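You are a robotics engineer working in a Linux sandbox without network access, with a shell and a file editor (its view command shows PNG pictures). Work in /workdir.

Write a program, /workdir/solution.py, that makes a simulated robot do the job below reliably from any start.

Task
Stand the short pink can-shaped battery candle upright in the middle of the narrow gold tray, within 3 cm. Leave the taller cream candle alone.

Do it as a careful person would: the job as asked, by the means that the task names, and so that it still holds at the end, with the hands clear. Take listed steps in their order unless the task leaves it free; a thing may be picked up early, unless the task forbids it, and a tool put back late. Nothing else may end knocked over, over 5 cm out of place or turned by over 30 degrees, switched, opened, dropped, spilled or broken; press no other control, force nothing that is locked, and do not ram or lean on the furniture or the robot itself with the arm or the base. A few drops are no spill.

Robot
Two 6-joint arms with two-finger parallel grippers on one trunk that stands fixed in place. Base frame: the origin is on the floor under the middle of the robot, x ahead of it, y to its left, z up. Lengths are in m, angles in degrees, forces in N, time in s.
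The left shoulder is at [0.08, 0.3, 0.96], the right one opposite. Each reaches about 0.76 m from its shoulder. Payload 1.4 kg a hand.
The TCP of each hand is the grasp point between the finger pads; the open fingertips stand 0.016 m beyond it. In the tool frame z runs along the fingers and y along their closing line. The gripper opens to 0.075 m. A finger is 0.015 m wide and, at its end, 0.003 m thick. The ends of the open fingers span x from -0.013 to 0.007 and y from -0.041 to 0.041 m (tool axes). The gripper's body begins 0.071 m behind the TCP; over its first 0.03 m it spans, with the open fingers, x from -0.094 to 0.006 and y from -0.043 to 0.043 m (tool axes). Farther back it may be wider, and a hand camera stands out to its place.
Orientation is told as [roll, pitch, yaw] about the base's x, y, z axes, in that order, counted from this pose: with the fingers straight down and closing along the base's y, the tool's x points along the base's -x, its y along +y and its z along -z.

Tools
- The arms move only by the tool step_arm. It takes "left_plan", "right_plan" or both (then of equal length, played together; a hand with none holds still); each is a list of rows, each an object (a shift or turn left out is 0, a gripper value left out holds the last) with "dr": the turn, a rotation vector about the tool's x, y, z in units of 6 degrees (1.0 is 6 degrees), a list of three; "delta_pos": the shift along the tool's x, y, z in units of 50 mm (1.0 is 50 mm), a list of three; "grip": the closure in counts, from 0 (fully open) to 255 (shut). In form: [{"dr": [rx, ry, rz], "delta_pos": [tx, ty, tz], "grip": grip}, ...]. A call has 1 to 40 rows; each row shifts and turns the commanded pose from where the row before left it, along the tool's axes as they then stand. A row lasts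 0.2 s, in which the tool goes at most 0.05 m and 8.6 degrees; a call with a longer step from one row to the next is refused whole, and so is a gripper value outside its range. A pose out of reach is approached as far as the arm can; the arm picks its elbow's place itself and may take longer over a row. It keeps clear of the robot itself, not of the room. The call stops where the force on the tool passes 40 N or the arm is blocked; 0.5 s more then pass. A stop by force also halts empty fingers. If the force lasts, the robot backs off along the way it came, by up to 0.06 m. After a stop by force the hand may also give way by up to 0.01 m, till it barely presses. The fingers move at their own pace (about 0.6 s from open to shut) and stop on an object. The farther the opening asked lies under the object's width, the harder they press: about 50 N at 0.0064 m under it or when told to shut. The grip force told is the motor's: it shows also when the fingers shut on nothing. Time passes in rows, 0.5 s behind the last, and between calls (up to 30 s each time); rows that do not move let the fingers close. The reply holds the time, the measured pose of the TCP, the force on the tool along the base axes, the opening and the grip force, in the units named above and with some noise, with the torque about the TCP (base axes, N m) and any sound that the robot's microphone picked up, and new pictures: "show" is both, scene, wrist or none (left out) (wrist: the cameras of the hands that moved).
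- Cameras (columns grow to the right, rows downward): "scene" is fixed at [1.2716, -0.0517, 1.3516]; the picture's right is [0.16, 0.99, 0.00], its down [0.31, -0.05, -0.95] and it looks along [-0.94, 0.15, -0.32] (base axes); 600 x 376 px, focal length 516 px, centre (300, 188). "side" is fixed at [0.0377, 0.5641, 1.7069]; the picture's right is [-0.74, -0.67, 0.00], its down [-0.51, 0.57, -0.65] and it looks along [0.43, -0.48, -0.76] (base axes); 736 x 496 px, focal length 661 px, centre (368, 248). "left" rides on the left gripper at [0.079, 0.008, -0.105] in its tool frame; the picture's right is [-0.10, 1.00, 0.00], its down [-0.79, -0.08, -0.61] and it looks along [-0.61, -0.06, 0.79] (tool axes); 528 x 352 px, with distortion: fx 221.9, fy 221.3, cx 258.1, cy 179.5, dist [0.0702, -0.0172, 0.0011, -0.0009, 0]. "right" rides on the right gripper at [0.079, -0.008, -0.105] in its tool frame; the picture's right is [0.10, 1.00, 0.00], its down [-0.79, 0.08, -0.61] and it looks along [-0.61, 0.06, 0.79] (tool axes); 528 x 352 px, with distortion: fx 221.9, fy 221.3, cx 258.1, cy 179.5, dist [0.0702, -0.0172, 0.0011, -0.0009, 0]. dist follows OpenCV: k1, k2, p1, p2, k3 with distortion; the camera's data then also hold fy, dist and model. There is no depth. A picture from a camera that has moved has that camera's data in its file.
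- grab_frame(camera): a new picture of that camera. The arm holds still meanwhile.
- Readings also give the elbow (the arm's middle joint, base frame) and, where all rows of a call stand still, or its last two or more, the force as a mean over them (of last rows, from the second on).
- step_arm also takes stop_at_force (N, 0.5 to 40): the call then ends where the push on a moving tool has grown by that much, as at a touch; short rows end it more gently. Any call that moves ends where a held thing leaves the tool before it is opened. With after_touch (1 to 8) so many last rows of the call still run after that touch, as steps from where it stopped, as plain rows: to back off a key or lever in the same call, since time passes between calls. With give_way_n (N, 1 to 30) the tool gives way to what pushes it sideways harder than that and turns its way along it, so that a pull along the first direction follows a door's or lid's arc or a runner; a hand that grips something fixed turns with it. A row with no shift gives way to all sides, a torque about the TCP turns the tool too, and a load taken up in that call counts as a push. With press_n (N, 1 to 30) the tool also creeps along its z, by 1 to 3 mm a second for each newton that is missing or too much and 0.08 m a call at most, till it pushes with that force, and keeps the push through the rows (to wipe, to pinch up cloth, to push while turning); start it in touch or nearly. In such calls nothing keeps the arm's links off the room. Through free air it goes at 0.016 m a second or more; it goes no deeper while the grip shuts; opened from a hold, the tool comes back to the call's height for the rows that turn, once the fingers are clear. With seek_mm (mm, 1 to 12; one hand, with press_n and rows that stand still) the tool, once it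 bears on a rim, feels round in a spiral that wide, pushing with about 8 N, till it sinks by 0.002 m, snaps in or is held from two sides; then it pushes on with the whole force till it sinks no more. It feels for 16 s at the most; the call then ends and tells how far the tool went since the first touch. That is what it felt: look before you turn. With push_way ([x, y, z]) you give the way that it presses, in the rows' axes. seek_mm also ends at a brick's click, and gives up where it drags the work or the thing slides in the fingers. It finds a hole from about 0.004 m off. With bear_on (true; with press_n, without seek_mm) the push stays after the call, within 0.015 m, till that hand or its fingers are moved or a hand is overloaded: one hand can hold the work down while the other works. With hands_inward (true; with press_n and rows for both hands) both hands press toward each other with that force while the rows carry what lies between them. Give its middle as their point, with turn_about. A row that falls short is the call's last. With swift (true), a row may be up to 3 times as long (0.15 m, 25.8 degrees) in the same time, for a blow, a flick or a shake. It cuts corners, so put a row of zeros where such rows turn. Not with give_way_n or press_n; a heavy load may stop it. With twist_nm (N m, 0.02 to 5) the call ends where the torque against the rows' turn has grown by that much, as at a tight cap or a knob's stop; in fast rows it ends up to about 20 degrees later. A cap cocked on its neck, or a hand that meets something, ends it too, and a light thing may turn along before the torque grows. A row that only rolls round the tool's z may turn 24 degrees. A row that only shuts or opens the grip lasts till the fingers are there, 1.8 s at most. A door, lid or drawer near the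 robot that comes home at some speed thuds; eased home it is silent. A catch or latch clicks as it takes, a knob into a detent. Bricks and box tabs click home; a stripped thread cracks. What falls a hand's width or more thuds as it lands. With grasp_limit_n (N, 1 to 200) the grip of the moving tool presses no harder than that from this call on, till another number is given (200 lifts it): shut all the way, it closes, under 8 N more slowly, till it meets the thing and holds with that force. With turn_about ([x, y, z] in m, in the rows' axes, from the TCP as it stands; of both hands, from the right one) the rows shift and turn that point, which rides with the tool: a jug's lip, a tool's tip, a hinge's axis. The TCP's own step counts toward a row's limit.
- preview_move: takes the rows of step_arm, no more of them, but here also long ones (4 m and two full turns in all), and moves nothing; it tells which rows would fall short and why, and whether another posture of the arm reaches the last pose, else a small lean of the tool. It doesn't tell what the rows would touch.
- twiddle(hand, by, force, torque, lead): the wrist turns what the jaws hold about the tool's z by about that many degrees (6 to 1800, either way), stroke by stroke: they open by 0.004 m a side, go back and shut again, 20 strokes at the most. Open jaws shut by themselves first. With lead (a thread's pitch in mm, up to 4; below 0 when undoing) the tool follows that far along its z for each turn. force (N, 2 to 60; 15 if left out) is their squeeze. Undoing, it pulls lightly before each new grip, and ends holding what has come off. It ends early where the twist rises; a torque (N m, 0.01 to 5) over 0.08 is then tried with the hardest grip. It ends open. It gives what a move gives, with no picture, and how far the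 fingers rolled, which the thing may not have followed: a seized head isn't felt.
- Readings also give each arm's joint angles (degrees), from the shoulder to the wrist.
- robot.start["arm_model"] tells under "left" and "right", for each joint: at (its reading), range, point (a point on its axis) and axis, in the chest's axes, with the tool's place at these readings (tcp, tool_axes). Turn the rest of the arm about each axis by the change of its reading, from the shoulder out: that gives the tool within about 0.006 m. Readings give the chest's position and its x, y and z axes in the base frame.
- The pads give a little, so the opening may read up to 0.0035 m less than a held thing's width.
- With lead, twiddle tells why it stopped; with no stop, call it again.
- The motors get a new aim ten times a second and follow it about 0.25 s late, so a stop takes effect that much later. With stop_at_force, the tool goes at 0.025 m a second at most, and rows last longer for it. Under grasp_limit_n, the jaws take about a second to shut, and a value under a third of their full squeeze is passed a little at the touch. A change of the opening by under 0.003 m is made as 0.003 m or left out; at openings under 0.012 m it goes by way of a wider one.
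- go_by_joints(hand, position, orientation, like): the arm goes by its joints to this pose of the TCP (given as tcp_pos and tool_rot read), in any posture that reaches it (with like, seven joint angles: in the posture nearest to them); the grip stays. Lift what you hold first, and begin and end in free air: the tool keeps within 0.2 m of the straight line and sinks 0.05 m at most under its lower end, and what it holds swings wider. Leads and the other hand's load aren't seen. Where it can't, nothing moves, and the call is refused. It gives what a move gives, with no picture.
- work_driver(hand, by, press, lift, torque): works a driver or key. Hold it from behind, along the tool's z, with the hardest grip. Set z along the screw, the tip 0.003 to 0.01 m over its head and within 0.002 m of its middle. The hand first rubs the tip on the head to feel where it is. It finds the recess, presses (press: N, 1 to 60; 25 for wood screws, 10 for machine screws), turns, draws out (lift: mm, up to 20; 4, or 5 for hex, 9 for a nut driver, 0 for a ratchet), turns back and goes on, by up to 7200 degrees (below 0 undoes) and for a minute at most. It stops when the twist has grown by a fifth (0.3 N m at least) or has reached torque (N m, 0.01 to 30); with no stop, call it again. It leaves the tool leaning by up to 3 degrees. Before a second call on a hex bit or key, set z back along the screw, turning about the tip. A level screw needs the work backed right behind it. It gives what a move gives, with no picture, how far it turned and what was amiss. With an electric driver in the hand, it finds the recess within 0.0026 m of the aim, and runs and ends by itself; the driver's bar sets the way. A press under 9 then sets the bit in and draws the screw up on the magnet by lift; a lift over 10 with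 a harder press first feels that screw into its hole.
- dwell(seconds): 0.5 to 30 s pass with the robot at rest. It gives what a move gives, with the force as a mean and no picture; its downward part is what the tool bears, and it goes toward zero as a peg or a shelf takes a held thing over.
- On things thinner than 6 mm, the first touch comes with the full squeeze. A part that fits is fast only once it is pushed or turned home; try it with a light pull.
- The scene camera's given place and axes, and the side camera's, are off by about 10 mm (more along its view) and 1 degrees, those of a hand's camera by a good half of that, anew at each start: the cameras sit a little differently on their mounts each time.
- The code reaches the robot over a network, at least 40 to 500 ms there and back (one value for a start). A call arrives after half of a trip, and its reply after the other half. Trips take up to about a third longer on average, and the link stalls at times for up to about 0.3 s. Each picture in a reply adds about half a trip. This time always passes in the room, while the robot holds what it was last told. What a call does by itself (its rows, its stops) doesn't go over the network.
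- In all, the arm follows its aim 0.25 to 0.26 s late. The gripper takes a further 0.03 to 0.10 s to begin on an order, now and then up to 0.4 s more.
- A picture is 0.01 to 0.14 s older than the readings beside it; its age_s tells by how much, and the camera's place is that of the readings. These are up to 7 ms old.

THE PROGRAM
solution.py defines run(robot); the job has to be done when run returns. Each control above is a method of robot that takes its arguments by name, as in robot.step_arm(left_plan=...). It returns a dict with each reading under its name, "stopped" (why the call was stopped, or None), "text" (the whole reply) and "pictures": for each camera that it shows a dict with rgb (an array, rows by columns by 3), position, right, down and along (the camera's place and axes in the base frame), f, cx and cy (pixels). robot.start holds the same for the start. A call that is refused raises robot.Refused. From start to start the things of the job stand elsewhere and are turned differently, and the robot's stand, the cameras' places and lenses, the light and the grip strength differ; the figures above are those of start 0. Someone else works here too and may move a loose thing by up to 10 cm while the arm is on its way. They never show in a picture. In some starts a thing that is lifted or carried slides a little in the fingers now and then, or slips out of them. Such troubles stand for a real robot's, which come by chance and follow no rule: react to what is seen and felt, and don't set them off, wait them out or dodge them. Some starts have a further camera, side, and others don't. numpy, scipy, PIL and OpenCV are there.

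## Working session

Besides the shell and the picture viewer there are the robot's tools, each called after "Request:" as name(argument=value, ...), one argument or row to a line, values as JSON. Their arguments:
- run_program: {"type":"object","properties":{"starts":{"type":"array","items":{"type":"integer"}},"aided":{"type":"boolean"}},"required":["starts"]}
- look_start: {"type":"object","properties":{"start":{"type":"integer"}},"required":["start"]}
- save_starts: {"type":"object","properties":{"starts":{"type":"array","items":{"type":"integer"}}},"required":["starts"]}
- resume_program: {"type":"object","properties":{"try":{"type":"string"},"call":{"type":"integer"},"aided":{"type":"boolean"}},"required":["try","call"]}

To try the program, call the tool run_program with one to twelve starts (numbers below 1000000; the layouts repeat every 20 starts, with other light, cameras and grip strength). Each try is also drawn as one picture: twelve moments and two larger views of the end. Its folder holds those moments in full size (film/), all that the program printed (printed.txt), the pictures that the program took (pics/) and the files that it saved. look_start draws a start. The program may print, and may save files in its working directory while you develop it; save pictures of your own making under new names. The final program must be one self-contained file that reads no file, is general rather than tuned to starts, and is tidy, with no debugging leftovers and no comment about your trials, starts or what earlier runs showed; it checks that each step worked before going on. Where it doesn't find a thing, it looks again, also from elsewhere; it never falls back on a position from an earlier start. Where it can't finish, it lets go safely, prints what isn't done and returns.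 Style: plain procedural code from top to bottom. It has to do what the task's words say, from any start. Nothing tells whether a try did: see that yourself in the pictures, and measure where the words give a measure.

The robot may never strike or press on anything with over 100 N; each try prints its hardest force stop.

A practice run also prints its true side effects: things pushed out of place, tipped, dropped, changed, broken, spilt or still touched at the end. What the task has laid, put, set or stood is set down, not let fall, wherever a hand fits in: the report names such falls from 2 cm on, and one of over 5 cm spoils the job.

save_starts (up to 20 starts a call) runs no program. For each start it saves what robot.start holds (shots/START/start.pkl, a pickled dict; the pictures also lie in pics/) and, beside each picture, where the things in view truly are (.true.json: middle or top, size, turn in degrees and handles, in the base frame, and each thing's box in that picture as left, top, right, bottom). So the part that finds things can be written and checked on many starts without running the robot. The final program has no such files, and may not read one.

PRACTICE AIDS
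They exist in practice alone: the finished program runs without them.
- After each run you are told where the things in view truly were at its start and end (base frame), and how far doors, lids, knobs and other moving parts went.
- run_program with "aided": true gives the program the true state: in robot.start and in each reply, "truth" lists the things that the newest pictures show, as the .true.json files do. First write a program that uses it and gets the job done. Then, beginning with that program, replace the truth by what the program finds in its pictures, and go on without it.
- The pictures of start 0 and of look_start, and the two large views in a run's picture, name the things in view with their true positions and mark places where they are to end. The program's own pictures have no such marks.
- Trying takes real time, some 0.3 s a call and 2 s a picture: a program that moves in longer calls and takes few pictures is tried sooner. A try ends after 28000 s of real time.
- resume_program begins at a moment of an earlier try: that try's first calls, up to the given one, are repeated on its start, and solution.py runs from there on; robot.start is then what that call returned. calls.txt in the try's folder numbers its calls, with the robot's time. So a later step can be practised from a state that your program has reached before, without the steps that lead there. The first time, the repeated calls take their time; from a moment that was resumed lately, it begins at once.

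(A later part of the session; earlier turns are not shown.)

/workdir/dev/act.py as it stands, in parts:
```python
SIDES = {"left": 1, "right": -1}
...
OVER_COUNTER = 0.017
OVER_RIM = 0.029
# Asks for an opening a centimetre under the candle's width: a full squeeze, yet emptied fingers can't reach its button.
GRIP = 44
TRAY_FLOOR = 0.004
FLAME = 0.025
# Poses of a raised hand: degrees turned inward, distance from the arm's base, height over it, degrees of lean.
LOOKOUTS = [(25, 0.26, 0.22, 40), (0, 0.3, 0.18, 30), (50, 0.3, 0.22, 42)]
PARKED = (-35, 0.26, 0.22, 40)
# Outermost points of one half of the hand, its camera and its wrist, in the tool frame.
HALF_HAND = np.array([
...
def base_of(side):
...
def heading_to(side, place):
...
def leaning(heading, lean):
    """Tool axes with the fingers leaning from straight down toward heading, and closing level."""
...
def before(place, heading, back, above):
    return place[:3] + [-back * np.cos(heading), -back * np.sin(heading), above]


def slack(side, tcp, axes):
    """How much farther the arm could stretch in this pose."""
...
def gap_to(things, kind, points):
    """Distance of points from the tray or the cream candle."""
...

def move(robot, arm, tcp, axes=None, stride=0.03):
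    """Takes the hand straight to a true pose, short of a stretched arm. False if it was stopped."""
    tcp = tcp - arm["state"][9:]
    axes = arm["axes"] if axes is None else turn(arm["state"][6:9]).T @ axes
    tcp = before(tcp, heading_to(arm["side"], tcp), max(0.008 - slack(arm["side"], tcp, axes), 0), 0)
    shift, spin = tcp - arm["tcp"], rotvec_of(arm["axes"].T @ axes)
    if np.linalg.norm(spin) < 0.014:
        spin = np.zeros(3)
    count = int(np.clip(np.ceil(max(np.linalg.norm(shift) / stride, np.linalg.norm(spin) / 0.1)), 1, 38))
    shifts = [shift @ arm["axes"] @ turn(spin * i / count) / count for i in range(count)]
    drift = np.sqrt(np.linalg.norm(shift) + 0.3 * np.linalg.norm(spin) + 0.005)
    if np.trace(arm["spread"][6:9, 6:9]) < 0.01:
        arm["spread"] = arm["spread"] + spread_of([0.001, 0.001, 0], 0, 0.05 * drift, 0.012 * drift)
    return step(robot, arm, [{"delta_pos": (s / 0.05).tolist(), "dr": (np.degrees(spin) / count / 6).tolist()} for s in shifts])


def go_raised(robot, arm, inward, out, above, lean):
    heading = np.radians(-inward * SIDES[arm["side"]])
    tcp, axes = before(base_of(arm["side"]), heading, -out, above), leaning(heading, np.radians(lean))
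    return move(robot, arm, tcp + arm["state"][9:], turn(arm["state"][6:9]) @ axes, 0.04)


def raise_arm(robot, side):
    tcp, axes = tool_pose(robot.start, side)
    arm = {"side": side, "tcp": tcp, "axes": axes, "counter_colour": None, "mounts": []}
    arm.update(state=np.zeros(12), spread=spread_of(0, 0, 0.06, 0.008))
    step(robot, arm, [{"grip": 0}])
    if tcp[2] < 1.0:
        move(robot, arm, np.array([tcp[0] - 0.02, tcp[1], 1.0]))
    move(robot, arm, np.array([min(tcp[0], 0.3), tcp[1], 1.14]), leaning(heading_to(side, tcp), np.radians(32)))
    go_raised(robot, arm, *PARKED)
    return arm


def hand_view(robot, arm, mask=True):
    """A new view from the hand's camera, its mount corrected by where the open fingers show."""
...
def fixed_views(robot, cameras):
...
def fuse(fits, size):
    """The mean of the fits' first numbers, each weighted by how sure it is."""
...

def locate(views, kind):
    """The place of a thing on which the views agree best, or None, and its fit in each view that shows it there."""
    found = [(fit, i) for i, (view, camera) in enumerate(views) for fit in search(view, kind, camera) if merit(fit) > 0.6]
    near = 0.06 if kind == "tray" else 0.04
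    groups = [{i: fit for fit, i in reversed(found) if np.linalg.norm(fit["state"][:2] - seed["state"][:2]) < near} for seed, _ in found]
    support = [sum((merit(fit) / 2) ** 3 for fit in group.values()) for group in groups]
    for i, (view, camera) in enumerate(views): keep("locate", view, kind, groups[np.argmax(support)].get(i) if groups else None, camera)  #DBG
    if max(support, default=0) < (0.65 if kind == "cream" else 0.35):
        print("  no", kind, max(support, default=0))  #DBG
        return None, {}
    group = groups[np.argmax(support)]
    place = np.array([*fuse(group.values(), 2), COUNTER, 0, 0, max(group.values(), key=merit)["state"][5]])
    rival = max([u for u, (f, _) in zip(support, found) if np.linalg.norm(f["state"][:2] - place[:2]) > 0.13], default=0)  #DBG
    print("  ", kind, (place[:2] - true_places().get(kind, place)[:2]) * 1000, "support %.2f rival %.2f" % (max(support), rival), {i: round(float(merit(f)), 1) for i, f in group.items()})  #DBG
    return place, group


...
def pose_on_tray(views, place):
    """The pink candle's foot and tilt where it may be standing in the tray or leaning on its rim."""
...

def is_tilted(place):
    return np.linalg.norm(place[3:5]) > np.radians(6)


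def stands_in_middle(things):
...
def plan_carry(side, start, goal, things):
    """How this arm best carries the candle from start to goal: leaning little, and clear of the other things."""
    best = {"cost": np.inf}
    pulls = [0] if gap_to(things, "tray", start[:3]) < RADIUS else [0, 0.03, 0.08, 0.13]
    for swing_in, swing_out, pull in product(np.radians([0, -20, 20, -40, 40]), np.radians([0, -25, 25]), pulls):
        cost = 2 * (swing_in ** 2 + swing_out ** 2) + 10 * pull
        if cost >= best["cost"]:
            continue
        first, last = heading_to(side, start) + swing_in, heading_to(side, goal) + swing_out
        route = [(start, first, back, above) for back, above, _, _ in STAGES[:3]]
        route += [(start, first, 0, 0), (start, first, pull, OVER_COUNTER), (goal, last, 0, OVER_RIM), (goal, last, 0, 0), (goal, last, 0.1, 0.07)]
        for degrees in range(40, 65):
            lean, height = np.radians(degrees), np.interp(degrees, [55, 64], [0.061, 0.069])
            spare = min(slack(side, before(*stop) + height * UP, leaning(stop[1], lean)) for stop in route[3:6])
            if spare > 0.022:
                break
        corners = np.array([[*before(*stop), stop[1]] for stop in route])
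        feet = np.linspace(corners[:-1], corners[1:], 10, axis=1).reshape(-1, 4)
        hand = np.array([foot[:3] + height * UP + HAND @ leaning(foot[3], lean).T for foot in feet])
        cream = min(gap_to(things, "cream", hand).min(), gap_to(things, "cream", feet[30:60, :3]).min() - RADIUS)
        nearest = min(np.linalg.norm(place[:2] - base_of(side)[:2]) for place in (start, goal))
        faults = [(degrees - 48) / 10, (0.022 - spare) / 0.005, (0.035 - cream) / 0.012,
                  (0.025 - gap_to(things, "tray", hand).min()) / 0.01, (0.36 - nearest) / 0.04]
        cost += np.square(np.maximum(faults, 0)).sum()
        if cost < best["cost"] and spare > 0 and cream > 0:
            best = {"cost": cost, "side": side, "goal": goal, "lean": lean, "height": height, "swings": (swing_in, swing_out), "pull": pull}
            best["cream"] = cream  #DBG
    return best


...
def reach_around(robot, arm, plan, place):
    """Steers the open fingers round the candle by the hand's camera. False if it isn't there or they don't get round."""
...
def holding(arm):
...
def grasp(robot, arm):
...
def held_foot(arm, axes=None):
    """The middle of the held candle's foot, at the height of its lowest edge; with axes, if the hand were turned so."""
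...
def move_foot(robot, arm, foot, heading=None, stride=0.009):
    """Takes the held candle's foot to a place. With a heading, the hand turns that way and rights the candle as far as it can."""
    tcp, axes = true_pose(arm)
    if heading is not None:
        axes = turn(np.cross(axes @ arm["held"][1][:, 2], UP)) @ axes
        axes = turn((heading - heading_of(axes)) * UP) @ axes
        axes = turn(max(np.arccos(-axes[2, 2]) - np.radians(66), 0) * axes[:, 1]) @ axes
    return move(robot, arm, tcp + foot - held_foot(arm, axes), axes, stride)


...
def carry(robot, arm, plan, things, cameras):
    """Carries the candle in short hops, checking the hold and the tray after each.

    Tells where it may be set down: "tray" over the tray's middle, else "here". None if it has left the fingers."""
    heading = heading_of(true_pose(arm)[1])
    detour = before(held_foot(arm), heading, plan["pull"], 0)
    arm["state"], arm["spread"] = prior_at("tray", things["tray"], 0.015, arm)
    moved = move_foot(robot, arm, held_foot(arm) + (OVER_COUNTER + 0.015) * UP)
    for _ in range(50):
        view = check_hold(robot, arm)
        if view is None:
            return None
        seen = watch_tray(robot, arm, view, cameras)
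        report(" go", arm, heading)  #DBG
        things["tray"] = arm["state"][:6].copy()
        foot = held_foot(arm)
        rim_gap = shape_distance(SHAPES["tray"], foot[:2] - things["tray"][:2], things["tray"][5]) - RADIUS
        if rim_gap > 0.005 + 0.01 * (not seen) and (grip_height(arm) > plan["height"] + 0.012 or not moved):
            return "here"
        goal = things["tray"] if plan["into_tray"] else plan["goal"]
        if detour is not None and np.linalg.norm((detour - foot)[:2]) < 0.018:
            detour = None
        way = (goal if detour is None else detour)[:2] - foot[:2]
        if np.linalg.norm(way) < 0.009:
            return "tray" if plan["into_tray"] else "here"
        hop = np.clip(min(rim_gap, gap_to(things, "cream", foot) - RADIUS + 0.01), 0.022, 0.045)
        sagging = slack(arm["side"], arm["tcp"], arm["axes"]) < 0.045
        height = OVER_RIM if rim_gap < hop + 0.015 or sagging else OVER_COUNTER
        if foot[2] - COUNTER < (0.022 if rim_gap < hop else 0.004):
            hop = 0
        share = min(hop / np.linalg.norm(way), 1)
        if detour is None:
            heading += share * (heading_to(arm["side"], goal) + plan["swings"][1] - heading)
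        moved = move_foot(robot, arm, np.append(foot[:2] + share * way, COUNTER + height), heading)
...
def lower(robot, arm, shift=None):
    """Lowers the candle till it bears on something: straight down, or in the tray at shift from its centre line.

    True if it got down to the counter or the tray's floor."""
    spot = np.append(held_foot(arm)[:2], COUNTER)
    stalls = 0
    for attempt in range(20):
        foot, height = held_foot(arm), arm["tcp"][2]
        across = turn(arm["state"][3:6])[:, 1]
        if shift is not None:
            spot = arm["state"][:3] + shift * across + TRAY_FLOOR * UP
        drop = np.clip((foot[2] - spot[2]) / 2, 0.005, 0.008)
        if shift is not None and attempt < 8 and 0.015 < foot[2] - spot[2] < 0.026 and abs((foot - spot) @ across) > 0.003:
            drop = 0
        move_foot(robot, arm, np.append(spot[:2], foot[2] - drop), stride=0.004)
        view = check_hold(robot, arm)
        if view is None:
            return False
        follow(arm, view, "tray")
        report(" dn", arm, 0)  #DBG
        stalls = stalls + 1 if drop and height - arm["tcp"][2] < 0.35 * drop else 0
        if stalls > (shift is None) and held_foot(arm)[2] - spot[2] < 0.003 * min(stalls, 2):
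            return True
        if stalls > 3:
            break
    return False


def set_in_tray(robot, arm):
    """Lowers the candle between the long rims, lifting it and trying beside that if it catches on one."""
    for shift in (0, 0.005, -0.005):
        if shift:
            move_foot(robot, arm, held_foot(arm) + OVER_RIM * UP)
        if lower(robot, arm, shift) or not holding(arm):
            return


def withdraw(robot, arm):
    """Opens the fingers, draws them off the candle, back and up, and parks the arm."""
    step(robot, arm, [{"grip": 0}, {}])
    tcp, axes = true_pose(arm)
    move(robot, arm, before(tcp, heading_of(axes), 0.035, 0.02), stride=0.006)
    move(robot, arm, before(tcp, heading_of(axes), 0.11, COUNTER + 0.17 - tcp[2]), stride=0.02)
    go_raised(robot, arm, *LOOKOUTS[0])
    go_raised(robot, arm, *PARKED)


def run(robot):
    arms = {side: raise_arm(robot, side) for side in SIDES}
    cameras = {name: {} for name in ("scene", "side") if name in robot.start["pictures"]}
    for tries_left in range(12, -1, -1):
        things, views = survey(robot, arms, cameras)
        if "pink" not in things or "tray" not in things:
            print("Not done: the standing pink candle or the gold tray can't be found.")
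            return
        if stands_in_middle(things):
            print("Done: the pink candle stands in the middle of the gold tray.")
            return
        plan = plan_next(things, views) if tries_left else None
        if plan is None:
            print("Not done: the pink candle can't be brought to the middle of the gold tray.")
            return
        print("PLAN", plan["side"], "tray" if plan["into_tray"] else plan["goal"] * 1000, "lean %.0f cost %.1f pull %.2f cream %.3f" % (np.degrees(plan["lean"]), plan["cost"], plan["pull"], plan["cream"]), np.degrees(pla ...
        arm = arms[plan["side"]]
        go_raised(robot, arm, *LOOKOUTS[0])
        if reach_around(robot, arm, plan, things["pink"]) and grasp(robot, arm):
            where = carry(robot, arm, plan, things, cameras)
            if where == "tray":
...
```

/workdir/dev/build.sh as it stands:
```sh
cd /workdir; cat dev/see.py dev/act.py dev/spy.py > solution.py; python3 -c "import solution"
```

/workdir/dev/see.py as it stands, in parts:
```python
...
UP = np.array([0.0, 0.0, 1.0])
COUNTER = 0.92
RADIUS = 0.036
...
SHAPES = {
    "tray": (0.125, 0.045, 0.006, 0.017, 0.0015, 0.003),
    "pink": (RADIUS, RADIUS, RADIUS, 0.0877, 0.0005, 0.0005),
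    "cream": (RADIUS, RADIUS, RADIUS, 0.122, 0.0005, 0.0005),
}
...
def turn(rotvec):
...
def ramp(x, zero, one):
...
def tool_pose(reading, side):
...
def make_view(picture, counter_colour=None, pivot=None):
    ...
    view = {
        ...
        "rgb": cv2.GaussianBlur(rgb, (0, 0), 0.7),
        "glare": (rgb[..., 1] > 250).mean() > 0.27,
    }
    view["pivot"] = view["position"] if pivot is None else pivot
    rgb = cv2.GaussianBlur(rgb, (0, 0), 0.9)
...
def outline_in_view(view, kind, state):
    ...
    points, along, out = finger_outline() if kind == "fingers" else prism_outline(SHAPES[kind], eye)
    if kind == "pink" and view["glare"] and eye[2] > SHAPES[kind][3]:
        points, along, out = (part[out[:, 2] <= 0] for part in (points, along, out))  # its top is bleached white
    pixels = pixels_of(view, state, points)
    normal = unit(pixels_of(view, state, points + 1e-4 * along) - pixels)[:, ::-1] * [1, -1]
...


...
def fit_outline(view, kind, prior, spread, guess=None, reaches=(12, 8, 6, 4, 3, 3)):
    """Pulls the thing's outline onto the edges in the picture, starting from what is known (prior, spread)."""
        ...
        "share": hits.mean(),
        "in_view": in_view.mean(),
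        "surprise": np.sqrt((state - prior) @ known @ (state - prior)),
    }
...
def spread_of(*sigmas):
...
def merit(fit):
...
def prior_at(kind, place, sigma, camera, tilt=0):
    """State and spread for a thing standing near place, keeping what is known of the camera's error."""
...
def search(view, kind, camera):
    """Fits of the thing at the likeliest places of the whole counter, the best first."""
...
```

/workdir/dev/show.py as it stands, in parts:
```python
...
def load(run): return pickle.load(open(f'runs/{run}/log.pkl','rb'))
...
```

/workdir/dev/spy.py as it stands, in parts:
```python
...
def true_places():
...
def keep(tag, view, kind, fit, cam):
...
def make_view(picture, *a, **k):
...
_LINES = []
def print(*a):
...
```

View /workdir/dev/a.png

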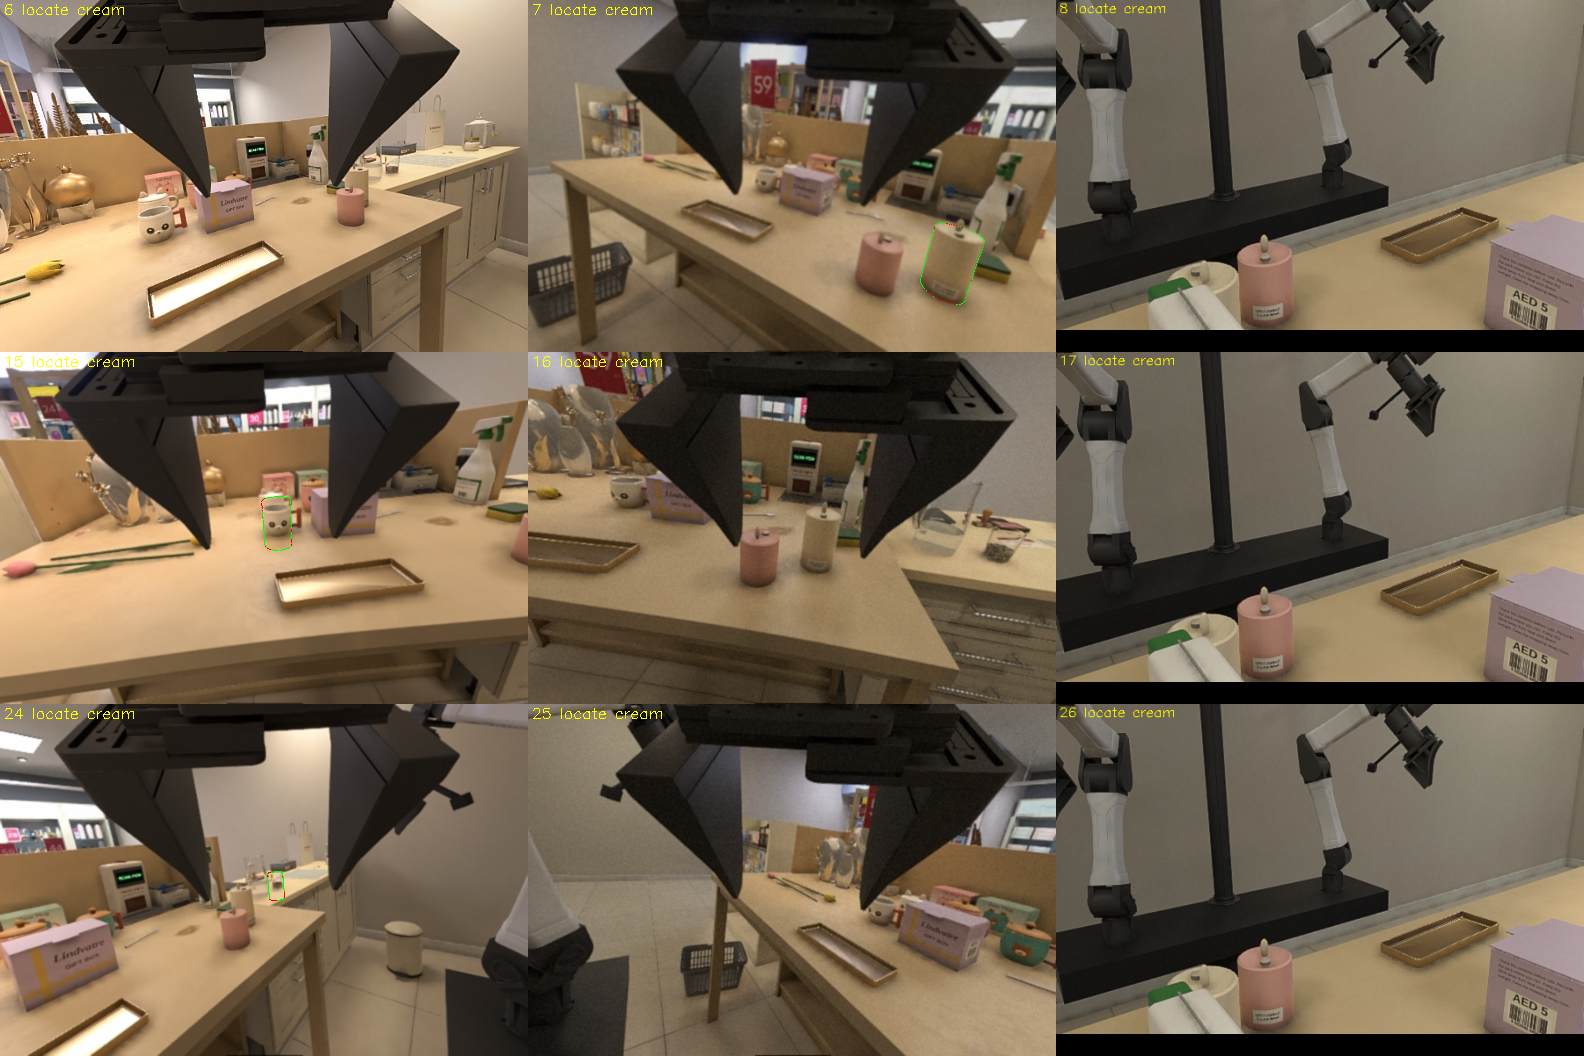

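```bash
cd /workdir && python3 - <<'E'
import pickle,numpy as np,solution as S,builtins
P=builtins.print
L=pickle.load(open('runs/013_start110/log.pkl','rb'))
for i,e in enumerate(L[:75]):
    if e['tag']=='follow':
        r=e['reading']; tcp,ax=S.tool_pose(r,'left')
        P(i,np.round(tcp*1000),'slack %.1f'%(1000*S.slack('left',tcp,ax)),'lean %.1f'%np.degrees(np.arccos(-ax[2,2])),np.array(r['left_joint angles']),'E',np.degrees(e['cam']['state'][6:9]),e['cam']['state'][9:]*1000, 'tray',e['cam']['state'][:3]*1000)
st=pickle.load(open('shots/10/start.pkl','rb'))
P(st['arm_model']['left'])
E
```

```text
9 [ 494.    3. 1140.] slack 2.0 lean 48.5 [34.2 38.5  0.  24.2 68.8 89.3 -0.2] E [ 1.6  1.4 -0.1] [-8.1 -3.  -8.5] tray [603.2 -81.3 920. ]
10 [ 515.  -18. 1049.] slack 81.0 lean 58.1 [34.6 22.7  0.  78.9 20.3 89.   0.6] E [3.  1.8 0.2] [ -5.7  -0.4 -11.8] tray [599.5 -85.1 920.2]
11 [ 550.  -52. 1008.] slack 71.8 lean 60.8 [35.1 32.9  0.  74.9 11.4 88.1  1.6] E [4.4 2.7 0.1] [ -3.5   0.1 -10.8] tray [597.8 -84.4 920.1]
12 [ 573.  -68. 1002.] slack 49.8 lean 60.9 [35.1 40.3  0.  64.5 14.4 88.3  2.2] E [4.2 2.  0.1] [ -4.    1.8 -13.3] tray [598.2 -84.9 920.1]
13 [ 583.  -73. 1001.] slack 36.9 lean 60.0 [35.2 44.2  0.  57.3 18.4 89.5  2.2] E [ 4.   1.6 -0.7] [ -4.1   2.2 -14.3] tray [598.  -85.4 920.1]
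14 [ 583.  -74. 1000.] slack 36.7 lean 60.1 [35.3 44.4  0.  57.1 18.4 89.7  2.2] E [ 3.8  1.6 -0.4] [ -3.9   2.5 -14.6] tray [598.1 -85.4 920.1]
15 [ 602.  -89. 1001.] slack 15.4 lean 60.3 [35.5 53.2  0.  41.5 25.1 89.8  2.2] E [ 3.8  1.5 -0.4] [ -4.    2.6 -14.8] tray [598.2 -85.5 920.1]
17 [ 593.  -82. 1014.] slack 9.2 lean 57.4 [35.4 53.8  0.  35.1 33.7 89.7  2.2] E [ 3.6  1.7 -0.6] [ -3.6   2.7 -15.7] tray [681.8 132.1 920. ]
19 [ 608.  -42. 1013.] slack 18.2 lean 57.3 [31.8 48.9  0.  44.3 29.5 90.   2.7] E [ 3.6  1.6 -0.7] [ -2.7   3.9 -15.2] tray [679.8 129.5 920. ]
21 [ 622.   -4. 1030.] slack 24.4 lean 59.2 [28.1 44.9  0.  48.8 27.  89.8  2.8] E [ 3.   1.4 -0.9] [ -2.8   1.7 -16.4] tray [679.3 129.8 920. ]
23 [ 621.   -3. 1054.] slack 7.3 lean 57.8 [28.2 49.9  0.  33.1 39.2 90.   2.5] E [ 2.7  1.4 -0.8] [ -2.6   1.2 -16.9] tray [679.  129.9 920. ]
25 [ 631.   14. 1031.] slack 8.7 lean 55.5 [26.5 51.1  0.  34.7 38.7 90.   2.4] E [ 2.7  1.2 -0.7] [ -2.7   1.8 -16.8] tray [679.1 129.8 920. ]
27 [ 637.   36. 1032.] slack 8.2 lean 54.7 [24.3 50.9  0.  34.2 40.1 89.4  2.5] E [ 3.   0.7 -0.7] [ -5.6   0.7 -17.5] tray [679.9 129.7 920. ]
29 [ 641.   58. 1033.] slack 7.2 lean 53.4 [22.3 51.1  0.  32.8 42.8 89.1  2.4] E [ 2.9  0.7 -0.6] [ -5.4   0.7 -17.7] tray [679.8 129.8 920. ]
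31 [ 646.   79. 1036.] slack 7.5 lean 53.2 [20.2 50.3  0.  33.6 42.9 89.   2.3] E [ 2.9  0.8 -0.7] [ -5.8   0.6 -18.1] tray [680.  129.7 920. ]
33 [ 654.   96. 1052.] slack 5.5 lean 55.2 [18.6 50.5  0.  30.5 43.9 89.3  2.1] E [ 2.6  1.1 -1.1] [ -6.2  -1.5 -16.5] tray [680.1 130.1 920. ]
35 [ 660.  114. 1038.] slack 6.6 lean 53.6 [17.  50.7  0.  32.4 43.2 89.6  2.3] E [ 2.4  1.2 -1.4] [ -6.7  -1.5 -15.3] tray [680.4 130.  920. ]
37 [ 665.  128. 1037.] slack 6.8 lean 53.8 [15.8 50.9  0.  32.4 42.9 90.1  2.2] E [ 2.2  1.4 -1.6] [ -7.4  -0.7 -15.1] tray [680.8 129.7 920. ]
39 [ 674.  134. 1037.] slack 5.1 lean 54.6 [15.  52.8  0.  29.5 43.1 89.9  1.9] E [ 2.1  1.4 -1.5] [ -7.7  -1.3 -14.8] tray [680.9 129.8 920. ]
41 [ 672.  135. 1024.] slack 7.2 lean 53.2 [14.9 52.2  0.  32.8 41.8 89.8  1.9] E [ 2.2  1.3 -1.3] [ -7.7  -1.6 -15. ] tray [680.9 129.8 920. ]
43 [ 668.  136. 1031.] slack 8.9 lean 53.6 [14.9 50.2  0.  35.1 41.  89.9  1.7] E [ 2.1  1.4 -1.5] [ -8.1  -0.4 -15. ] tray [681.4 129.3 920. ]
45 [ 668.  135. 1058.] slack 4.4 lean 55.9 [15.  51.2  0.  28.3 44.6 89.9  1.8] E [ 2.1  1.5 -1.5] [ -7.9  -0.4 -15.7] tray [681.3 129.3 920. ]
47 [ 671.  135. 1032.] slack 5.3 lean 53.5 [15.  52.9  0.  29.7 43.8 89.9  1.5] E [ 2.1  1.4 -1.4] [ -7.5  -0.3 -15.2] tray [681.1 129.2 920. ]
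49 [ 671.  135. 1034.] slack 4.4 lean 53.5 [15.  53.1  0.  29.  44.4 89.9  1.5] E [ 2.   1.4 -1.5] [ -8.3  -0.  -14.3] tray [681.3 129.1 920. ]
51 [ 673.  133. 1045.] slack 1.8 lean 54.8 [15.2 55.2  0.  22.8 47.1 90.2  1.6] E [ 2.   1.4 -1.4] [ -8.3   0.5 -14.5] tray [681.3 128.8 920. ]
53 [ 670.  134. 1025.] slack 3.7 lean 52.3 [15.2 54.5  0.  27.6 45.5 90.2  1.6] E [ 2.1  1.7 -1.3] [ -9.    1.1 -17.9] tray [681.9 128.2 920. ]
55 [ 667.  135. 1037.] slack 8.0 lean 54.0 [15.2 50.3  0.  33.8 41.9 90.2  1.6] E [ 2.1  1.6 -1.3] [ -8.3   1.5 -15.7] tray [681.2 128.  920. ]
57 [ 668.  134. 1050.] slack 6.2 lean 55.5 [15.2 50.2  0.  31.9 42.4 90.2  1.6] E [ 2.   1.4 -1.3] [ -7.5   1.2 -15.2] tray [681. 128. 920.]
59 [ 671.  132. 1039.] slack 5.5 lean 54.6 [15.4 51.9  0.  30.7 42.8 90.3  1.7] E [ 2.   1.3 -1.4] [ -7.3   1.1 -14.3] tray [680.8 128.1 920. ]
61 [ 672.  131. 1024.] slack 7.4 lean 53.6 [15.4 52.2  0.  33.2 41.  90.3  1.8] E [ 2.   1.2 -1.3] [ -7.6   1.2 -14.7] tray [680.9 128.1 920. ]
63 [ 668.  132. 1039.] slack 5.8 lean 54.1 [15.5 51.7  0.  30.8 43.4 90.3  1.8] E [ 2.   1.3 -1.3] [ -7.6   1.6 -15. ] tray [680.9 127.8 920. ]
65 [ 669.  131. 1043.] slack 5.5 lean 54.7 [15.5 51.8  0.  29.9 43.6 90.3  1.8] E [ 2.   1.3 -1.3] [ -7.6   1.4 -14.9] tray [680.9 127.9 920. ]
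67 [ 671.  131. 1034.] slack 5.8 lean 54.1 [15.4 52.4  0.  30.7 42.8 90.3  1.8] E [ 2.   1.3 -1.3] [ -7.6   1.4 -14.7] tray [680.9 127.9 920. ]
69 [ 672.  131. 1038.] slack 4.3 lean 54.5 [15.4 53.   0.  28.8 43.6 90.3  1.8] E [ 2.   1.3 -1.3] [ -7.9   1.2 -14.9] tray [681. 128. 920.]
71 [ 672.  132. 1024.] slack 6.3 lean 53.3 [15.3 53.   0.  31.5 42.3 90.2  1.9] E [ 2.   1.3 -1.3] [ -8.    1.1 -14.7] tray [681.1 128.1 920. ]
73 [ 670.  132. 1035.] slack 6.4 lean 54.0 [15.3 51.4  0.  32.3 42.2 90.2  1.8] E [ 2.1  1.3 -1.3] [ -8.    0.7 -14.8] tray [681.1 128.4 920. ]
{'at': [-0.17, 26.78, 0.0, 93.34, 59.65, 90.4, -0.22], 'range': [[-148.0, 173.0], [-88.0, 118.0], [0.0, 0.0], [2.0, 175.0], [-88.0, 88.0], [2.0, 178.0], [-118.0, 118.0]], 'point': [[0.06, 0.3, -0.0409], [0.08, 0.3, 0.0], [0.08, 0.3, 0.0], [0.1989, 0.3004, 0.2357], [0.441, 0.3011, 0.1647], [0.4808, 0.3012, 0.0908], [0.4414, 0.3014, 0.0554]], 'axis': [[0.0, 0.0, -1.0], [-0.003, 1.0, 0.0], [0.0, 0.0, 0.0], [-0.003, 1.0, 0.0], [-0.003, 1.0, 0.0], [1.0, 0.003, 0.0041], [-0.0041, -0.007, 1.0]], 'slides': [False, False, False, False, False, False, False], 'tcp': [0.3979, 0.3023, -0.0758], 'tool_axes': [[-1.0, 0.0009, -0.004], [0.0008, 1.0, 0.007], [0.0041, 0.007, -1.0]]}
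```

```bash
cd /workdir && cat > dev/t_riv.py <<'E'
import sys,glob,pickle;sys.path.insert(0,'dev');sys.path.insert(0,'.')
import numpy as np,solution as S,builtins
from multiprocessing import Pool
P=builtins.print
def view_of(e):
    v=S.make_view(e['picture'],e['view']['counter_colour'],e['view']['pivot']);v.update(e['view'])
    v['clear']=e['clear'].astype(np.float32)
    for k in S.SHAPES:v[k]=v[k]*v['clear']
    return v
def one(d):
    L=pickle.load(open(d+'/log.pkl','rb'))
    i=[k for k,e in enumerate(L) if e['tag']=='locate' and e['kind']=='cream'][0]
    es=L[i:i+3]; T=es[-1]['true']
    views=[(view_of(e),e['cam']) for e in es]
    found=[(f,i) for i,(v,c) in enumerate(views) for f in S.search(v,'cream',c) if S.merit(f)>0.6]
    groups=[{i:f for f,i in reversed(found) if np.linalg.norm(f['state'][:2]-s['state'][:2])<0.04} for s,_ in found]
    sup=[sum((S.merit(f)/2)**3 for f in g.values()) for g in groups]
    out=[];done=[]
    for k in np.argsort(sup)[::-1]:
        p=S.fuse(groups[k].values(),2)
        if sup[k]<0.2 or any(np.linalg.norm(p-q)<0.05 for q in done): continue
        done.append(p)
        tag=[n for n in('cream','pink','tray') if n in T and np.linalg.norm(T[n][:2]-p)<0.08]
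        out.append('%.2f%s%s%s'%(sup[k],np.round(p*100).astype(int),''.join(tag),''.join(str(i) for i in groups[k])))
    return d[5:]+' '+'  '.join(out)
if __name__=='__main__':
    with Pool(4) as p:
        for l in p.map(one,[d for a in sys.argv[1:] for d in sorted(glob.glob(f'runs/{a}*'))]): P(l)
E
nproc; OMP_NUM_THREADS=1 python3 dev/t_riv.py 012 013
```

```text
2
012_start100 2.20[58 -8]cream210  0.34[ 61 -77]0
012_start101 1.20[ 63 -23]cream210  0.50[ 64 -30]cream10  0.31[68  3]21  0.26[ 90 -34]0  0.22[86  9]0
012_start102 2.25[ 64 -36]cream210  0.21[ 74 -53]0
012_start103 1.31[ 69 -29]cream210  0.40[83 22]10  0.34[ 76 -36]0  0.22[ 49 -63]0
012_start104 1.14[ 74 -35]cream21  0.29[42 22]1  0.25[34 -2]0
012_start105 1.55[ 58 -11]cream21  0.44[ 82 -23]0  0.30[ 62 -41]20  0.23[ 86 -36]1  0.22[83 37]2  0.21[78 44]0
012_start106 1.97[ 57 -25]cream210  0.32[83 25]0  0.31[ 61 -18]1  0.31[ 67 -55]0  0.20[44 -1]1
012_start107 1.42[53 -7]cream210  0.28[ 77 -67]0
012_start108 0.78[ 61 -20]cream1  0.37[70 31]10  0.26[ 74 -73]0  0.24[ 71 -57]0  0.21[ 41 -51]0
012_start109 1.32[ 70 -20]cream210  0.25[ 74 -57]0  0.22[80 31]0
013_start110 1.00[ 68 -19]cream21  0.24[32 -1]0  0.24[35 17]1  0.22[ 65 -23]cream2  0.20[ 55 -70]0
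013_start111 1.95[64 -5]cream210  0.52[75 -4]0  0.43[79 24]10
013_start112 1.95[ 62 -31]cream210  0.21[33 -1]0
013_start113 1.26[ 68 -26]cream21  0.33[ 63 -19]pink21  0.25[ 72 -59]0  0.25[76 25]0  0.22[ 43 -57]0
013_start114 1.86[ 69 -12]cream210  0.23[58  4]1  0.23[ 46 -33]0
013_start115 1.16[ 46 -28]cream20  0.47[ 72 -73]0  0.38[71 21]10  0.24[80 21]1  0.22[ 84 -51]1
013_start116 0.55[ 66 -34]cream1  0.32[ 77 -63]0  0.29[87 25]0  0.24[ 51 -78]0
013_start117 1.48[ 69 -40]cream10  0.36[87 17]0
013_start118 1.14[ 58 -41]cream20  0.33[71 19]1  0.22[81 25]0
013_start119 1.29[ 47 -30]cream210  0.32[ 73 -68]0  0.24[ 45 -64]0  0.20[70 22]0
```

```bash
cd /workdir && cat > dev/t_pose.py <<'E'
import sys,glob,pickle;sys.path.insert(0,'dev');sys.path.insert(0,'.')
import numpy as np,solution as S,builtins
from multiprocessing import Pool
from t_riv import view_of
P=builtins.print
orig=S.outline_in_view
def nofoot(view,kind,state):
    p,x,n=orig(view,kind,state); k=p[:,2]>0.018
    return p[k],x[k],n[k]
def one(d):
    L=pickle.load(open(d+'/log.pkl','rb')); out=[]
    idx=[k for k,e in enumerate(L) if e['tag']=='locate' and e['kind']=='pink']
    for i in [k for k in idx if k-1 not in idx]:
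        es=[L[k] for k in idx if i<=k<i+4]; T=es[-1]['true']
        if 'tray' not in T or np.linalg.norm(T['pink'][:2]-T['tray'][:2])>0.1: continue
        views=[(view_of(e),e['cam']) for e in es]
        if 'noside' in sys.argv: views=views[:3]; es=es[:3]
        place=np.array([*S.fuse([e['fit'] for e in es if e['fit']],2),S.COUNTER,0,0,0])
        line='%s #%d true %s anch %s'%(d[5:],i,T['tilt'],''.join(str(int(np.any(c['state']))) for v,c in views))
        for f in (orig,nofoot):
            S.outline_in_view=f
            p=S.pose_on_tray(views,place)
            line+=' | z %4.1f tilt %4.1f %s'%((p[2]-.92)*1000,np.degrees(np.linalg.norm(p[3:5])),S._LINES[-1][S._LINES[-1].rindex('['):])
        out.append(line)
    return '\n'.join(out)
if __name__=='__main__':
    with Pool(2) as p:
        for l in p.map(one,[d for a in sys.argv[1:] for d in sorted(glob.glob(f'runs/{a}*'))]): P(l)
E
OMP_NUM_THREADS=1 python3 dev/t_pose.py 011 012 013
```

```text
011_start10 #81 true 0 anch 1110 | z  5.1 tilt  0.6 [1.7, 1.6, 1.5, 1.7] | z  4.6 tilt  0.1 [1.6, 1.8, 1.9, 2.0]
011_start15 #130 true 0 anch 0110 | z  5.4 tilt  0.8 [1.7, 1.5, 1.5, 1.8] | z  5.6 tilt  2.3 [1.8, 1.8, 1.8, 1.9]
011_start18 #50 true 0 anch 1000 | z  7.3 tilt  1.3 [1.2, 1.0, 1.5, 1.5] | z  6.9 tilt  1.3 [1.4, 1.0, 1.9, 2.0]
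011_start6 #77 true 0 anch 1000 | z  1.8 tilt  1.8 [1.6, 1.5, 1.3, 1.5] | z  2.0 tilt  2.1 [1.9, 1.7, 1.8, 1.8]
012_start100 #57 true 0 anch 001 | z  6.6 tilt 13.9 [1.0, 1.5] | z  1.6 tilt  1.4 [1.7, 1.0, 1.9]
012_start100 #88 true 0 anch 001 | z  2.5 tilt 10.2 [1.1, 1.0, 1.6] | z  2.2 tilt  1.3 [1.7, 0.9, 1.9]
012_start100 #131 true 0 anch 001 | z  5.0 tilt 12.0 [1.3, 1.0, 1.7] | z  5.5 tilt  1.7 [1.7, 0.9, 1.9]
012_start100 #161 true 0 anch 011 | z -3.3 tilt  5.1 [1.3, 1.1, 1.5] | z  5.5 tilt  0.4 [1.7, 1.9, 1.9]
012_start101 #50 true 0 anch 010 | z  7.3 tilt  0.8 [1.7, 1.7, 1.5] | z  7.3 tilt  0.7 [1.8, 1.9, 1.8]
012_start102 #64 true 0 anch 110 | z  6.1 tilt  1.8 [1.8, 1.4] | z  5.5 tilt  1.9 [1.8, 1.6]
012_start103 #92 true 0 anch 111 | z  4.6 tilt  1.8 [1.7, 1.7, 1.4] | z  4.8 tilt  2.1 [2.0, 2.0, 1.8]
012_start104 #50 true 0 anch 100 | z  5.1 tilt  3.7 [1.4, 1.2, 1.0] | z  4.4 tilt  0.8 [1.3, 1.7, 1.3]
012_start105 #55 true 0 anch 111 | z  4.2 tilt  0.6 [1.5, 1.5, 2.0] | z  4.7 tilt  0.6 [1.8, 1.7, 2.0]
012_start106 #65 true 0 anch 100 | z  3.4 tilt  1.8 [1.7, 1.5, 0.9] | z  2.8 tilt  1.4 [1.8, 1.8, 1.6]
012_start107 #61 true 0 anch 010 | z  6.3 tilt  2.6 [1.5, 1.6, 1.4] | z  5.9 tilt  0.5 [1.7, 1.9, 1.7]
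012_start108 #50 true 0 anch 110 | z  5.1 tilt  0.5 [1.6, 1.6, 1.2] | z  5.1 tilt  1.5 [1.7, 2.0, 1.6]
012_start109 #132 true 0 anch 111 | z  4.9 tilt  1.5 [1.7, 1.7, 1.4] | z  4.7 tilt  1.0 [1.8, 1.9, 1.8]
013_start110 #129 true 17 anch 111 | z 14.1 tilt 16.3 [1.7, 1.8, 1.7] | z 14.0 tilt 16.2 [1.5, 1.9, 1.9]
013_start110 #167 true 0 anch 111 | z  4.7 tilt  1.6 [1.5, 1.5, 1.6] | z  4.4 tilt  3.0 [1.4, 1.8, 1.8]
013_start111 #75 true 0 anch 011 | z  4.6 tilt  0.8 [1.5, 1.5] | z  4.2 tilt  0.6 [0.9, 1.8, 1.9]
013_start112 #45 true 0 anch 111 | z  5.1 tilt  1.5 [1.6, 1.6, 1.4] | z  6.0 tilt  1.2 [1.4, 1.8, 1.9]
013_start113 #117 true 0 anch 110 | z  5.8 tilt  2.3 [1.6, 1.3, 0.9] | z  5.9 tilt  1.9 [1.6, 1.6, 1.4]
013_start114 #54 true 0 anch 100 | z  3.2 tilt  0.4 [1.6, 1.3] | z  3.2 tilt  0.0 [1.8, 1.8]
013_start115 #66 true 0 anch 011 | z  6.7 tilt  7.9 [1.6, 1.5] | z  5.8 tilt  2.7 [1.8, 1.9]
013_start115 #97 true 0 anch 011 | z  6.2 tilt  5.3 [1.7, 1.5] | z  5.6 tilt  0.4 [1.8, 1.8]
013_start116 #109 true 0 anch 111 | z  4.2 tilt  0.6 [1.6, 1.2, 1.4] | z  4.0 tilt  1.2 [1.5, 1.5, 1.8]
013_start117 #73 true 0 anch 110 | z  4.2 tilt  0.6 [1.5, 1.8, 1.6] | z  4.3 tilt  1.1 [1.4, 2.0, 1.9]
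013_start118 #56 true 0 anch 100 | z  5.7 tilt  0.8 [1.2, 1.0, 1.4] | z  5.6 tilt  2.4 [1.4, 1.1, 1.7]
013_start119 #61 true 0 anch 011 | z  4.8 tilt  0.1 [1.7, 1.5, 1.4] | z  4.8 tilt  0.8 [1.8, 1.8, 1.7]
```

```bash
cd /workdir && python3 - <<'E'
def rep(a,b):
    global s
    assert s.count(a)==1,(a,s.count(a)); s=s.replace(a,b)
p='dev/see.py'; s=open(p).read()
rep('''        "glare": (rgb[..., 1] > 250).mean() > 0.27,
''','''        "glare": (rgb[..., 1] > 250).mean() > 0.27,
        "hidden_below": -np.inf,
''')
rep('''    if kind == "pink" and view["glare"] and eye[2] > SHAPES[kind][3]:
        points, along, out = (part[out[:, 2] <= 0] for part in (points, along, out))  # its top is bleached white
''','''    shown = points[:, 2] > view["hidden_below"]
    if kind == "pink" and view["glare"] and eye[2] > SHAPES[kind][3]:
        shown &= out[:, 2] <= 0  # its top is bleached white
    points, along, out = points[shown], along[shown], out[shown]
''')
rep('''        "in_view": in_view.mean(),
''','''        "in_view": in_view.mean(),  #DBG
''')
open(p,'w').write(s)

p='dev/act.py'; s=open(p).read()
rep('''# Poses of a raised hand: degrees turned inward, distance from the arm's base, height over it, degrees of lean.
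LOOKOUTS = [(25, 0.26, 0.22, 40), (0, 0.3, 0.18, 30), (50, 0.3, 0.22, 42)]
PARKED = (-35, 0.26, 0.22, 40)
''','''AHEAD = np.array([0.62, 0.0, COUNTER])
''')
rep('''def move(robot, arm, tcp, axes=None, stride=0.03):
    """Takes the hand straight to a true pose, short of a stretched arm. False if it was stopped."""
''','''def move(robot, arm, tcp, axes=None, stride=0.03):
    """Takes the hand straight to a true pose, short of a stretched arm. False if it was stopped."""
''')
rep('''def go_raised(robot, arm, inward, out, above, lean):
    heading = np.radians(-inward * SIDES[arm["side"]])
    tcp, axes = before(base_of(arm["side"]), heading, -out, above), leaning(heading, np.radians(lean))
    return move(robot, arm, tcp + arm["state"][9:], turn(arm["state"][6:9]) @ axes, 0.04)
''','''def face(robot, arm, place, outward=0):
    """Holds the hand high near its shoulder with its camera on a place, or so many degrees outward of it."""
    base = base_of(arm["side"])
    heading = heading_to(arm["side"], place) + np.radians(outward * SIDES[arm["side"]])
    far = ramp(np.linalg.norm(place[:2] - base[:2]), 0.36, 0.6)
    tcp, axes = before(base, heading, -0.22 - 0.05 * far, 0.17 + 0.05 * far), leaning(heading, np.radians(30 + 10 * far))
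    move(robot, arm, tcp + arm["state"][9:], turn(arm["state"][6:9]) @ axes, 0.04)


def park(robot, arm):
    face(robot, arm, AHEAD, 60)
''')
rep('''    go_raised(robot, arm, *PARKED)
    return arm
''','''    park(robot, arm)
    return arm
''')
a=s.index('def locate('); b=s.index('def is_tilted')
s=s[:a]+'''def support(fits):
    return sum((merit(fit) / 2) ** 3 for fit in fits.values())


def locate(views, kind):
    """The place of a thing on which the views agree best, or None, and its fit in each view that shows it there."""
    found = [(fit, i) for i, (view, camera) in enumerate(views) for fit in search(view, kind, camera) if merit(fit) > 0.6]
    near = 0.06 if kind == "tray" else 0.04
    groups = [{i: fit for fit, i in reversed(found) if np.linalg.norm(fit["state"][:2] - seed["state"][:2]) < near} for seed, _ in found]
    fits = max(groups, key=support, default={})
    for i, (view, camera) in enumerate(views): keep("locate", view, kind, fits.get(i), camera)  #DBG
    if support(fits) < 0.35:
        print("  no", kind, support(fits))  #DBG
        return None, {}
    place = np.array([*fuse(fits.values(), 2), COUNTER, 0, 0, max(fits.values(), key=merit)["state"][5]])
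    rival = max([support(g) for g, (f, _) in zip(groups, found) if np.linalg.norm(f["state"][:2] - place[:2]) > 0.13], default=0)  #DBG
    print("  ", kind, (place[:2] - true_places().get(kind, place)[:2]) * 1000, "support %.2f rival %.2f" % (support(fits), rival), {i: round(float(merit(f)), 1) for i, f in fits.items()})  #DBG
    return place, fits


def anchor(views, tray, fits):
    """Each camera that shows the tray well learns its own error from it."""
    for i, fit in fits.items():
        view, camera = views[i]
        if merit(fit) > 1.2:
            prior, spread = prior_at("tray", np.append(tray[:5], fit["state"][5]), 0.002, camera)
            fit = fit_outline(view, "tray", prior, spread, fit["state"], reaches=(4, 3, 3))
            camera.update(state=fit["state"], spread=fit["spread"])


def on_tray(things, place):
    return gap_to(things, "tray", place[:3]) < RADIUS


def pose_on_tray(views, place):
    """The pink candle's foot and tilt where it may be standing in the tray or leaning on its rim, which hides its foot."""
    views = [(dict(view, hidden_below=SHAPES["tray"][3]), camera) for view, camera in views]
    for _ in range(3):
        fits = [fit_outline(view, "pink", *prior_at("pink", place, 0.015, camera, 0.25)) for view, camera in views]
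        fits = [fit for fit in fits if merit(fit) > 0.8]
        if fits:
            place = np.append(fuse(fits, 5), 0)
    print("  pose z %.1f tilt" % ((place[2] - COUNTER) * 1000), np.degrees(place[3:5]), true_places().get("tilt"), [round(float(merit(f)), 1) for f in fits])  #DBG
    return place


def survey(robot, arms, cameras, focus):
    """Where the tray and the two candles stand, looking again from elsewhere while one is missing or in doubt."""
    things, sureness = {}, dict.fromkeys(SHAPES, 0)
    for outward in (0, 25, -25):
        views = []
        for arm in arms.values():
            face(robot, arm, focus, outward)
            arm.update(counter_colour=None, state=np.zeros(12), spread=spread_of(0, 0, 0.06, 0.008))
            views.append((hand_view(robot, arm), arm))
            park(robot, arm)
        for camera in cameras.values():
            camera.update(state=np.zeros(12), spread=spread_of(0, 0, 0.015, 0.007))
        views += fixed_views(robot, cameras)
        for kind in SHAPES:
            place, fits = locate(views, kind)
            if support(fits) > min(sureness[kind], 0.7):
                things[kind], sureness[kind] = place, support(fits)
                if kind == "tray":
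                    anchor(views, place, fits)
                elif kind == "pink" and on_tray(things, place):
                    things[kind] = pose_on_tray(views, place)
        if min(sureness["tray"], sureness["pink"]) > 0.7 and (sureness["cream"] > 0.7 or stands_in_middle(things)):
            break
    return things, views


'''+s[b:]
rep('''    pulls = [0] if gap_to(things, "tray", start[:3]) < RADIUS else''','''    pulls = [0] if on_tray(things, start) else''')
rep('''    """Takes the held candle's foot to a place. With a heading, the hand turns that way and rights the candle as far as it can."""
''','''    """Takes the held candle's foot to a place. With a heading, the hand turns that way and rights the candle as far as its reach allows."""
''')
rep('''        axes = turn(max(np.arccos(-axes[2, 2]) - np.radians(66), 0) * axes[:, 1]) @ axes
''','''        spare = slack(arm["side"], arm["tcp"] + foot - held_foot(arm, axes), turn(arm["state"][6:9]).T @ axes)
        more_lean = min(np.radians(7) * ramp(spare, 0.016, -0.016), np.radians(66) - np.arccos(-axes[2, 2]))
        axes = turn(-more_lean * axes[:, 1]) @ axes
''')
rep('''    Tells where it may be set down: "tray" over the tray's middle, else "here". None if it has left the fingers."""''',
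'''    True if it got to the goal. False if it has left the fingers, or is to be set down where it is and taken anew."""''')
rep('''        if view is None:
            return None
        seen = watch''','''        if view is None:
            return False
        seen = watch''')
rep('''or not moved):
            return "here"
''','''or not moved):
            return False
''')
rep('''            return "tray" if plan["into_tray"] else "here"
''','''            break
''')
rep('''    for _ in range(50):
        view = check_hold''','''    for _ in range(40):
        view = check_hold''')
rep('''heading)
    return "here"
''','''heading)
    return True
''')
rep('''        if shift is not None and attempt < 8 and 0.015 < foot[2] - spot[2] < 0.026 and abs((foot - spot) @ across) > 0.003:
''','''        beside = shift is not None and abs((foot - spot) @ across) > (0.003 if attempt < 8 else 0.007)
        if beside and 0.015 < foot[2] - spot[2] < 0.026:
''')
rep('''    """Lowers the candle between the long rims, lifting it and trying beside that if it catches on one."""
    for shift in (0, 0.005, -0.005):
        if shift:
            move_foot(robot, arm, held_foot(arm) + OVER_RIM * UP)
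        if lower(robot, arm, shift) or not holding(arm):
            return
''','''    """Lowers the candle between the long rims, lifting it and trying beside that if it catches on one. True if it is in."""
    for shift in (0, 0.005, -0.005):
        if lower(robot, arm, shift):
            return True
        if not holding(arm):
            break
        print("  CAUGHT")  #DBG
        move_foot(robot, arm, np.append(held_foot(arm)[:2], COUNTER + OVER_RIM + 0.015))
    return False
''')
rep('''    """Opens the fingers, draws them off the candle, back and up, and parks the arm."""''','''    """Opens the fingers, draws them off the candle, back and up, and parks the arm. Tells where they were."""''')
rep('''    go_raised(robot, arm, *LOOKOUTS[0])
    go_raised(robot, arm, *PARKED)
''','''    face(robot, arm, AHEAD)
    park(robot, arm)
    return tcp
''')
rep('''    for tries_left in range(12, -1, -1):
        things, views = survey(robot, arms, cameras)
''','''    focus = AHEAD
    for tries_left in range(12, -1, -1):
        things, views = survey(robot, arms, cameras, focus)
''')
a=s.index('        go_raised(robot, arm, *LOOKOUTS[0])\n        if reach_around')
s=s[:a]+'''        face(robot, arm, AHEAD)
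        if reach_around(robot, arm, plan, things["pink"]) and grasp(robot, arm):
            put_down(robot, arm, plan, things, cameras)
        focus = (withdraw(robot, arm) + things["tray"][:3]) / 2
'''
rep('''def withdraw(robot, arm):''','''def put_down(robot, arm, plan, things, cameras):
    """Brings the held candle to rest at the plan's goal, or on the counter if it slides on the way or won't go into the tray."""
    if carry(robot, arm, plan, things, cameras) and plan["into_tray"]:
        if set_in_tray(robot, arm) or not holding(arm):
            return
        carry(robot, arm, dict(plan, goal=things["pink"], into_tray=False, pull=0, swings=plan["swings"][::-1]), things, cameras)
    if holding(arm):
        lower(robot, arm)


def withdraw(robot, arm):''')
rep('''    moved = move_foot(robot, arm, held_foot(arm) + (OVER_COUNTER + 0.015) * UP)
''','''    height = OVER_RIM if on_tray(things, held_foot(arm)) else OVER_COUNTER
    moved = move_foot(robot, arm, np.append(held_foot(arm)[:2], COUNTER + height + LAG))
''')
rep('''COUNTER + OVER_RIM + 0.015))''','''COUNTER + OVER_RIM + LAG))''')
rep('''OVER_RIM = 0.029
''','''OVER_RIM = 0.029
# How far the soft joints fall short in a lift.
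LAG = 0.015
''')
open(p,'w').write(s)
E
grep -n "go_raised\|LOOKOUTS\|PARKED" dev/act.py; sh dev/build.sh; rm -rf runs/00[2-7]*/log.pkl
```

```text
(no output)
```

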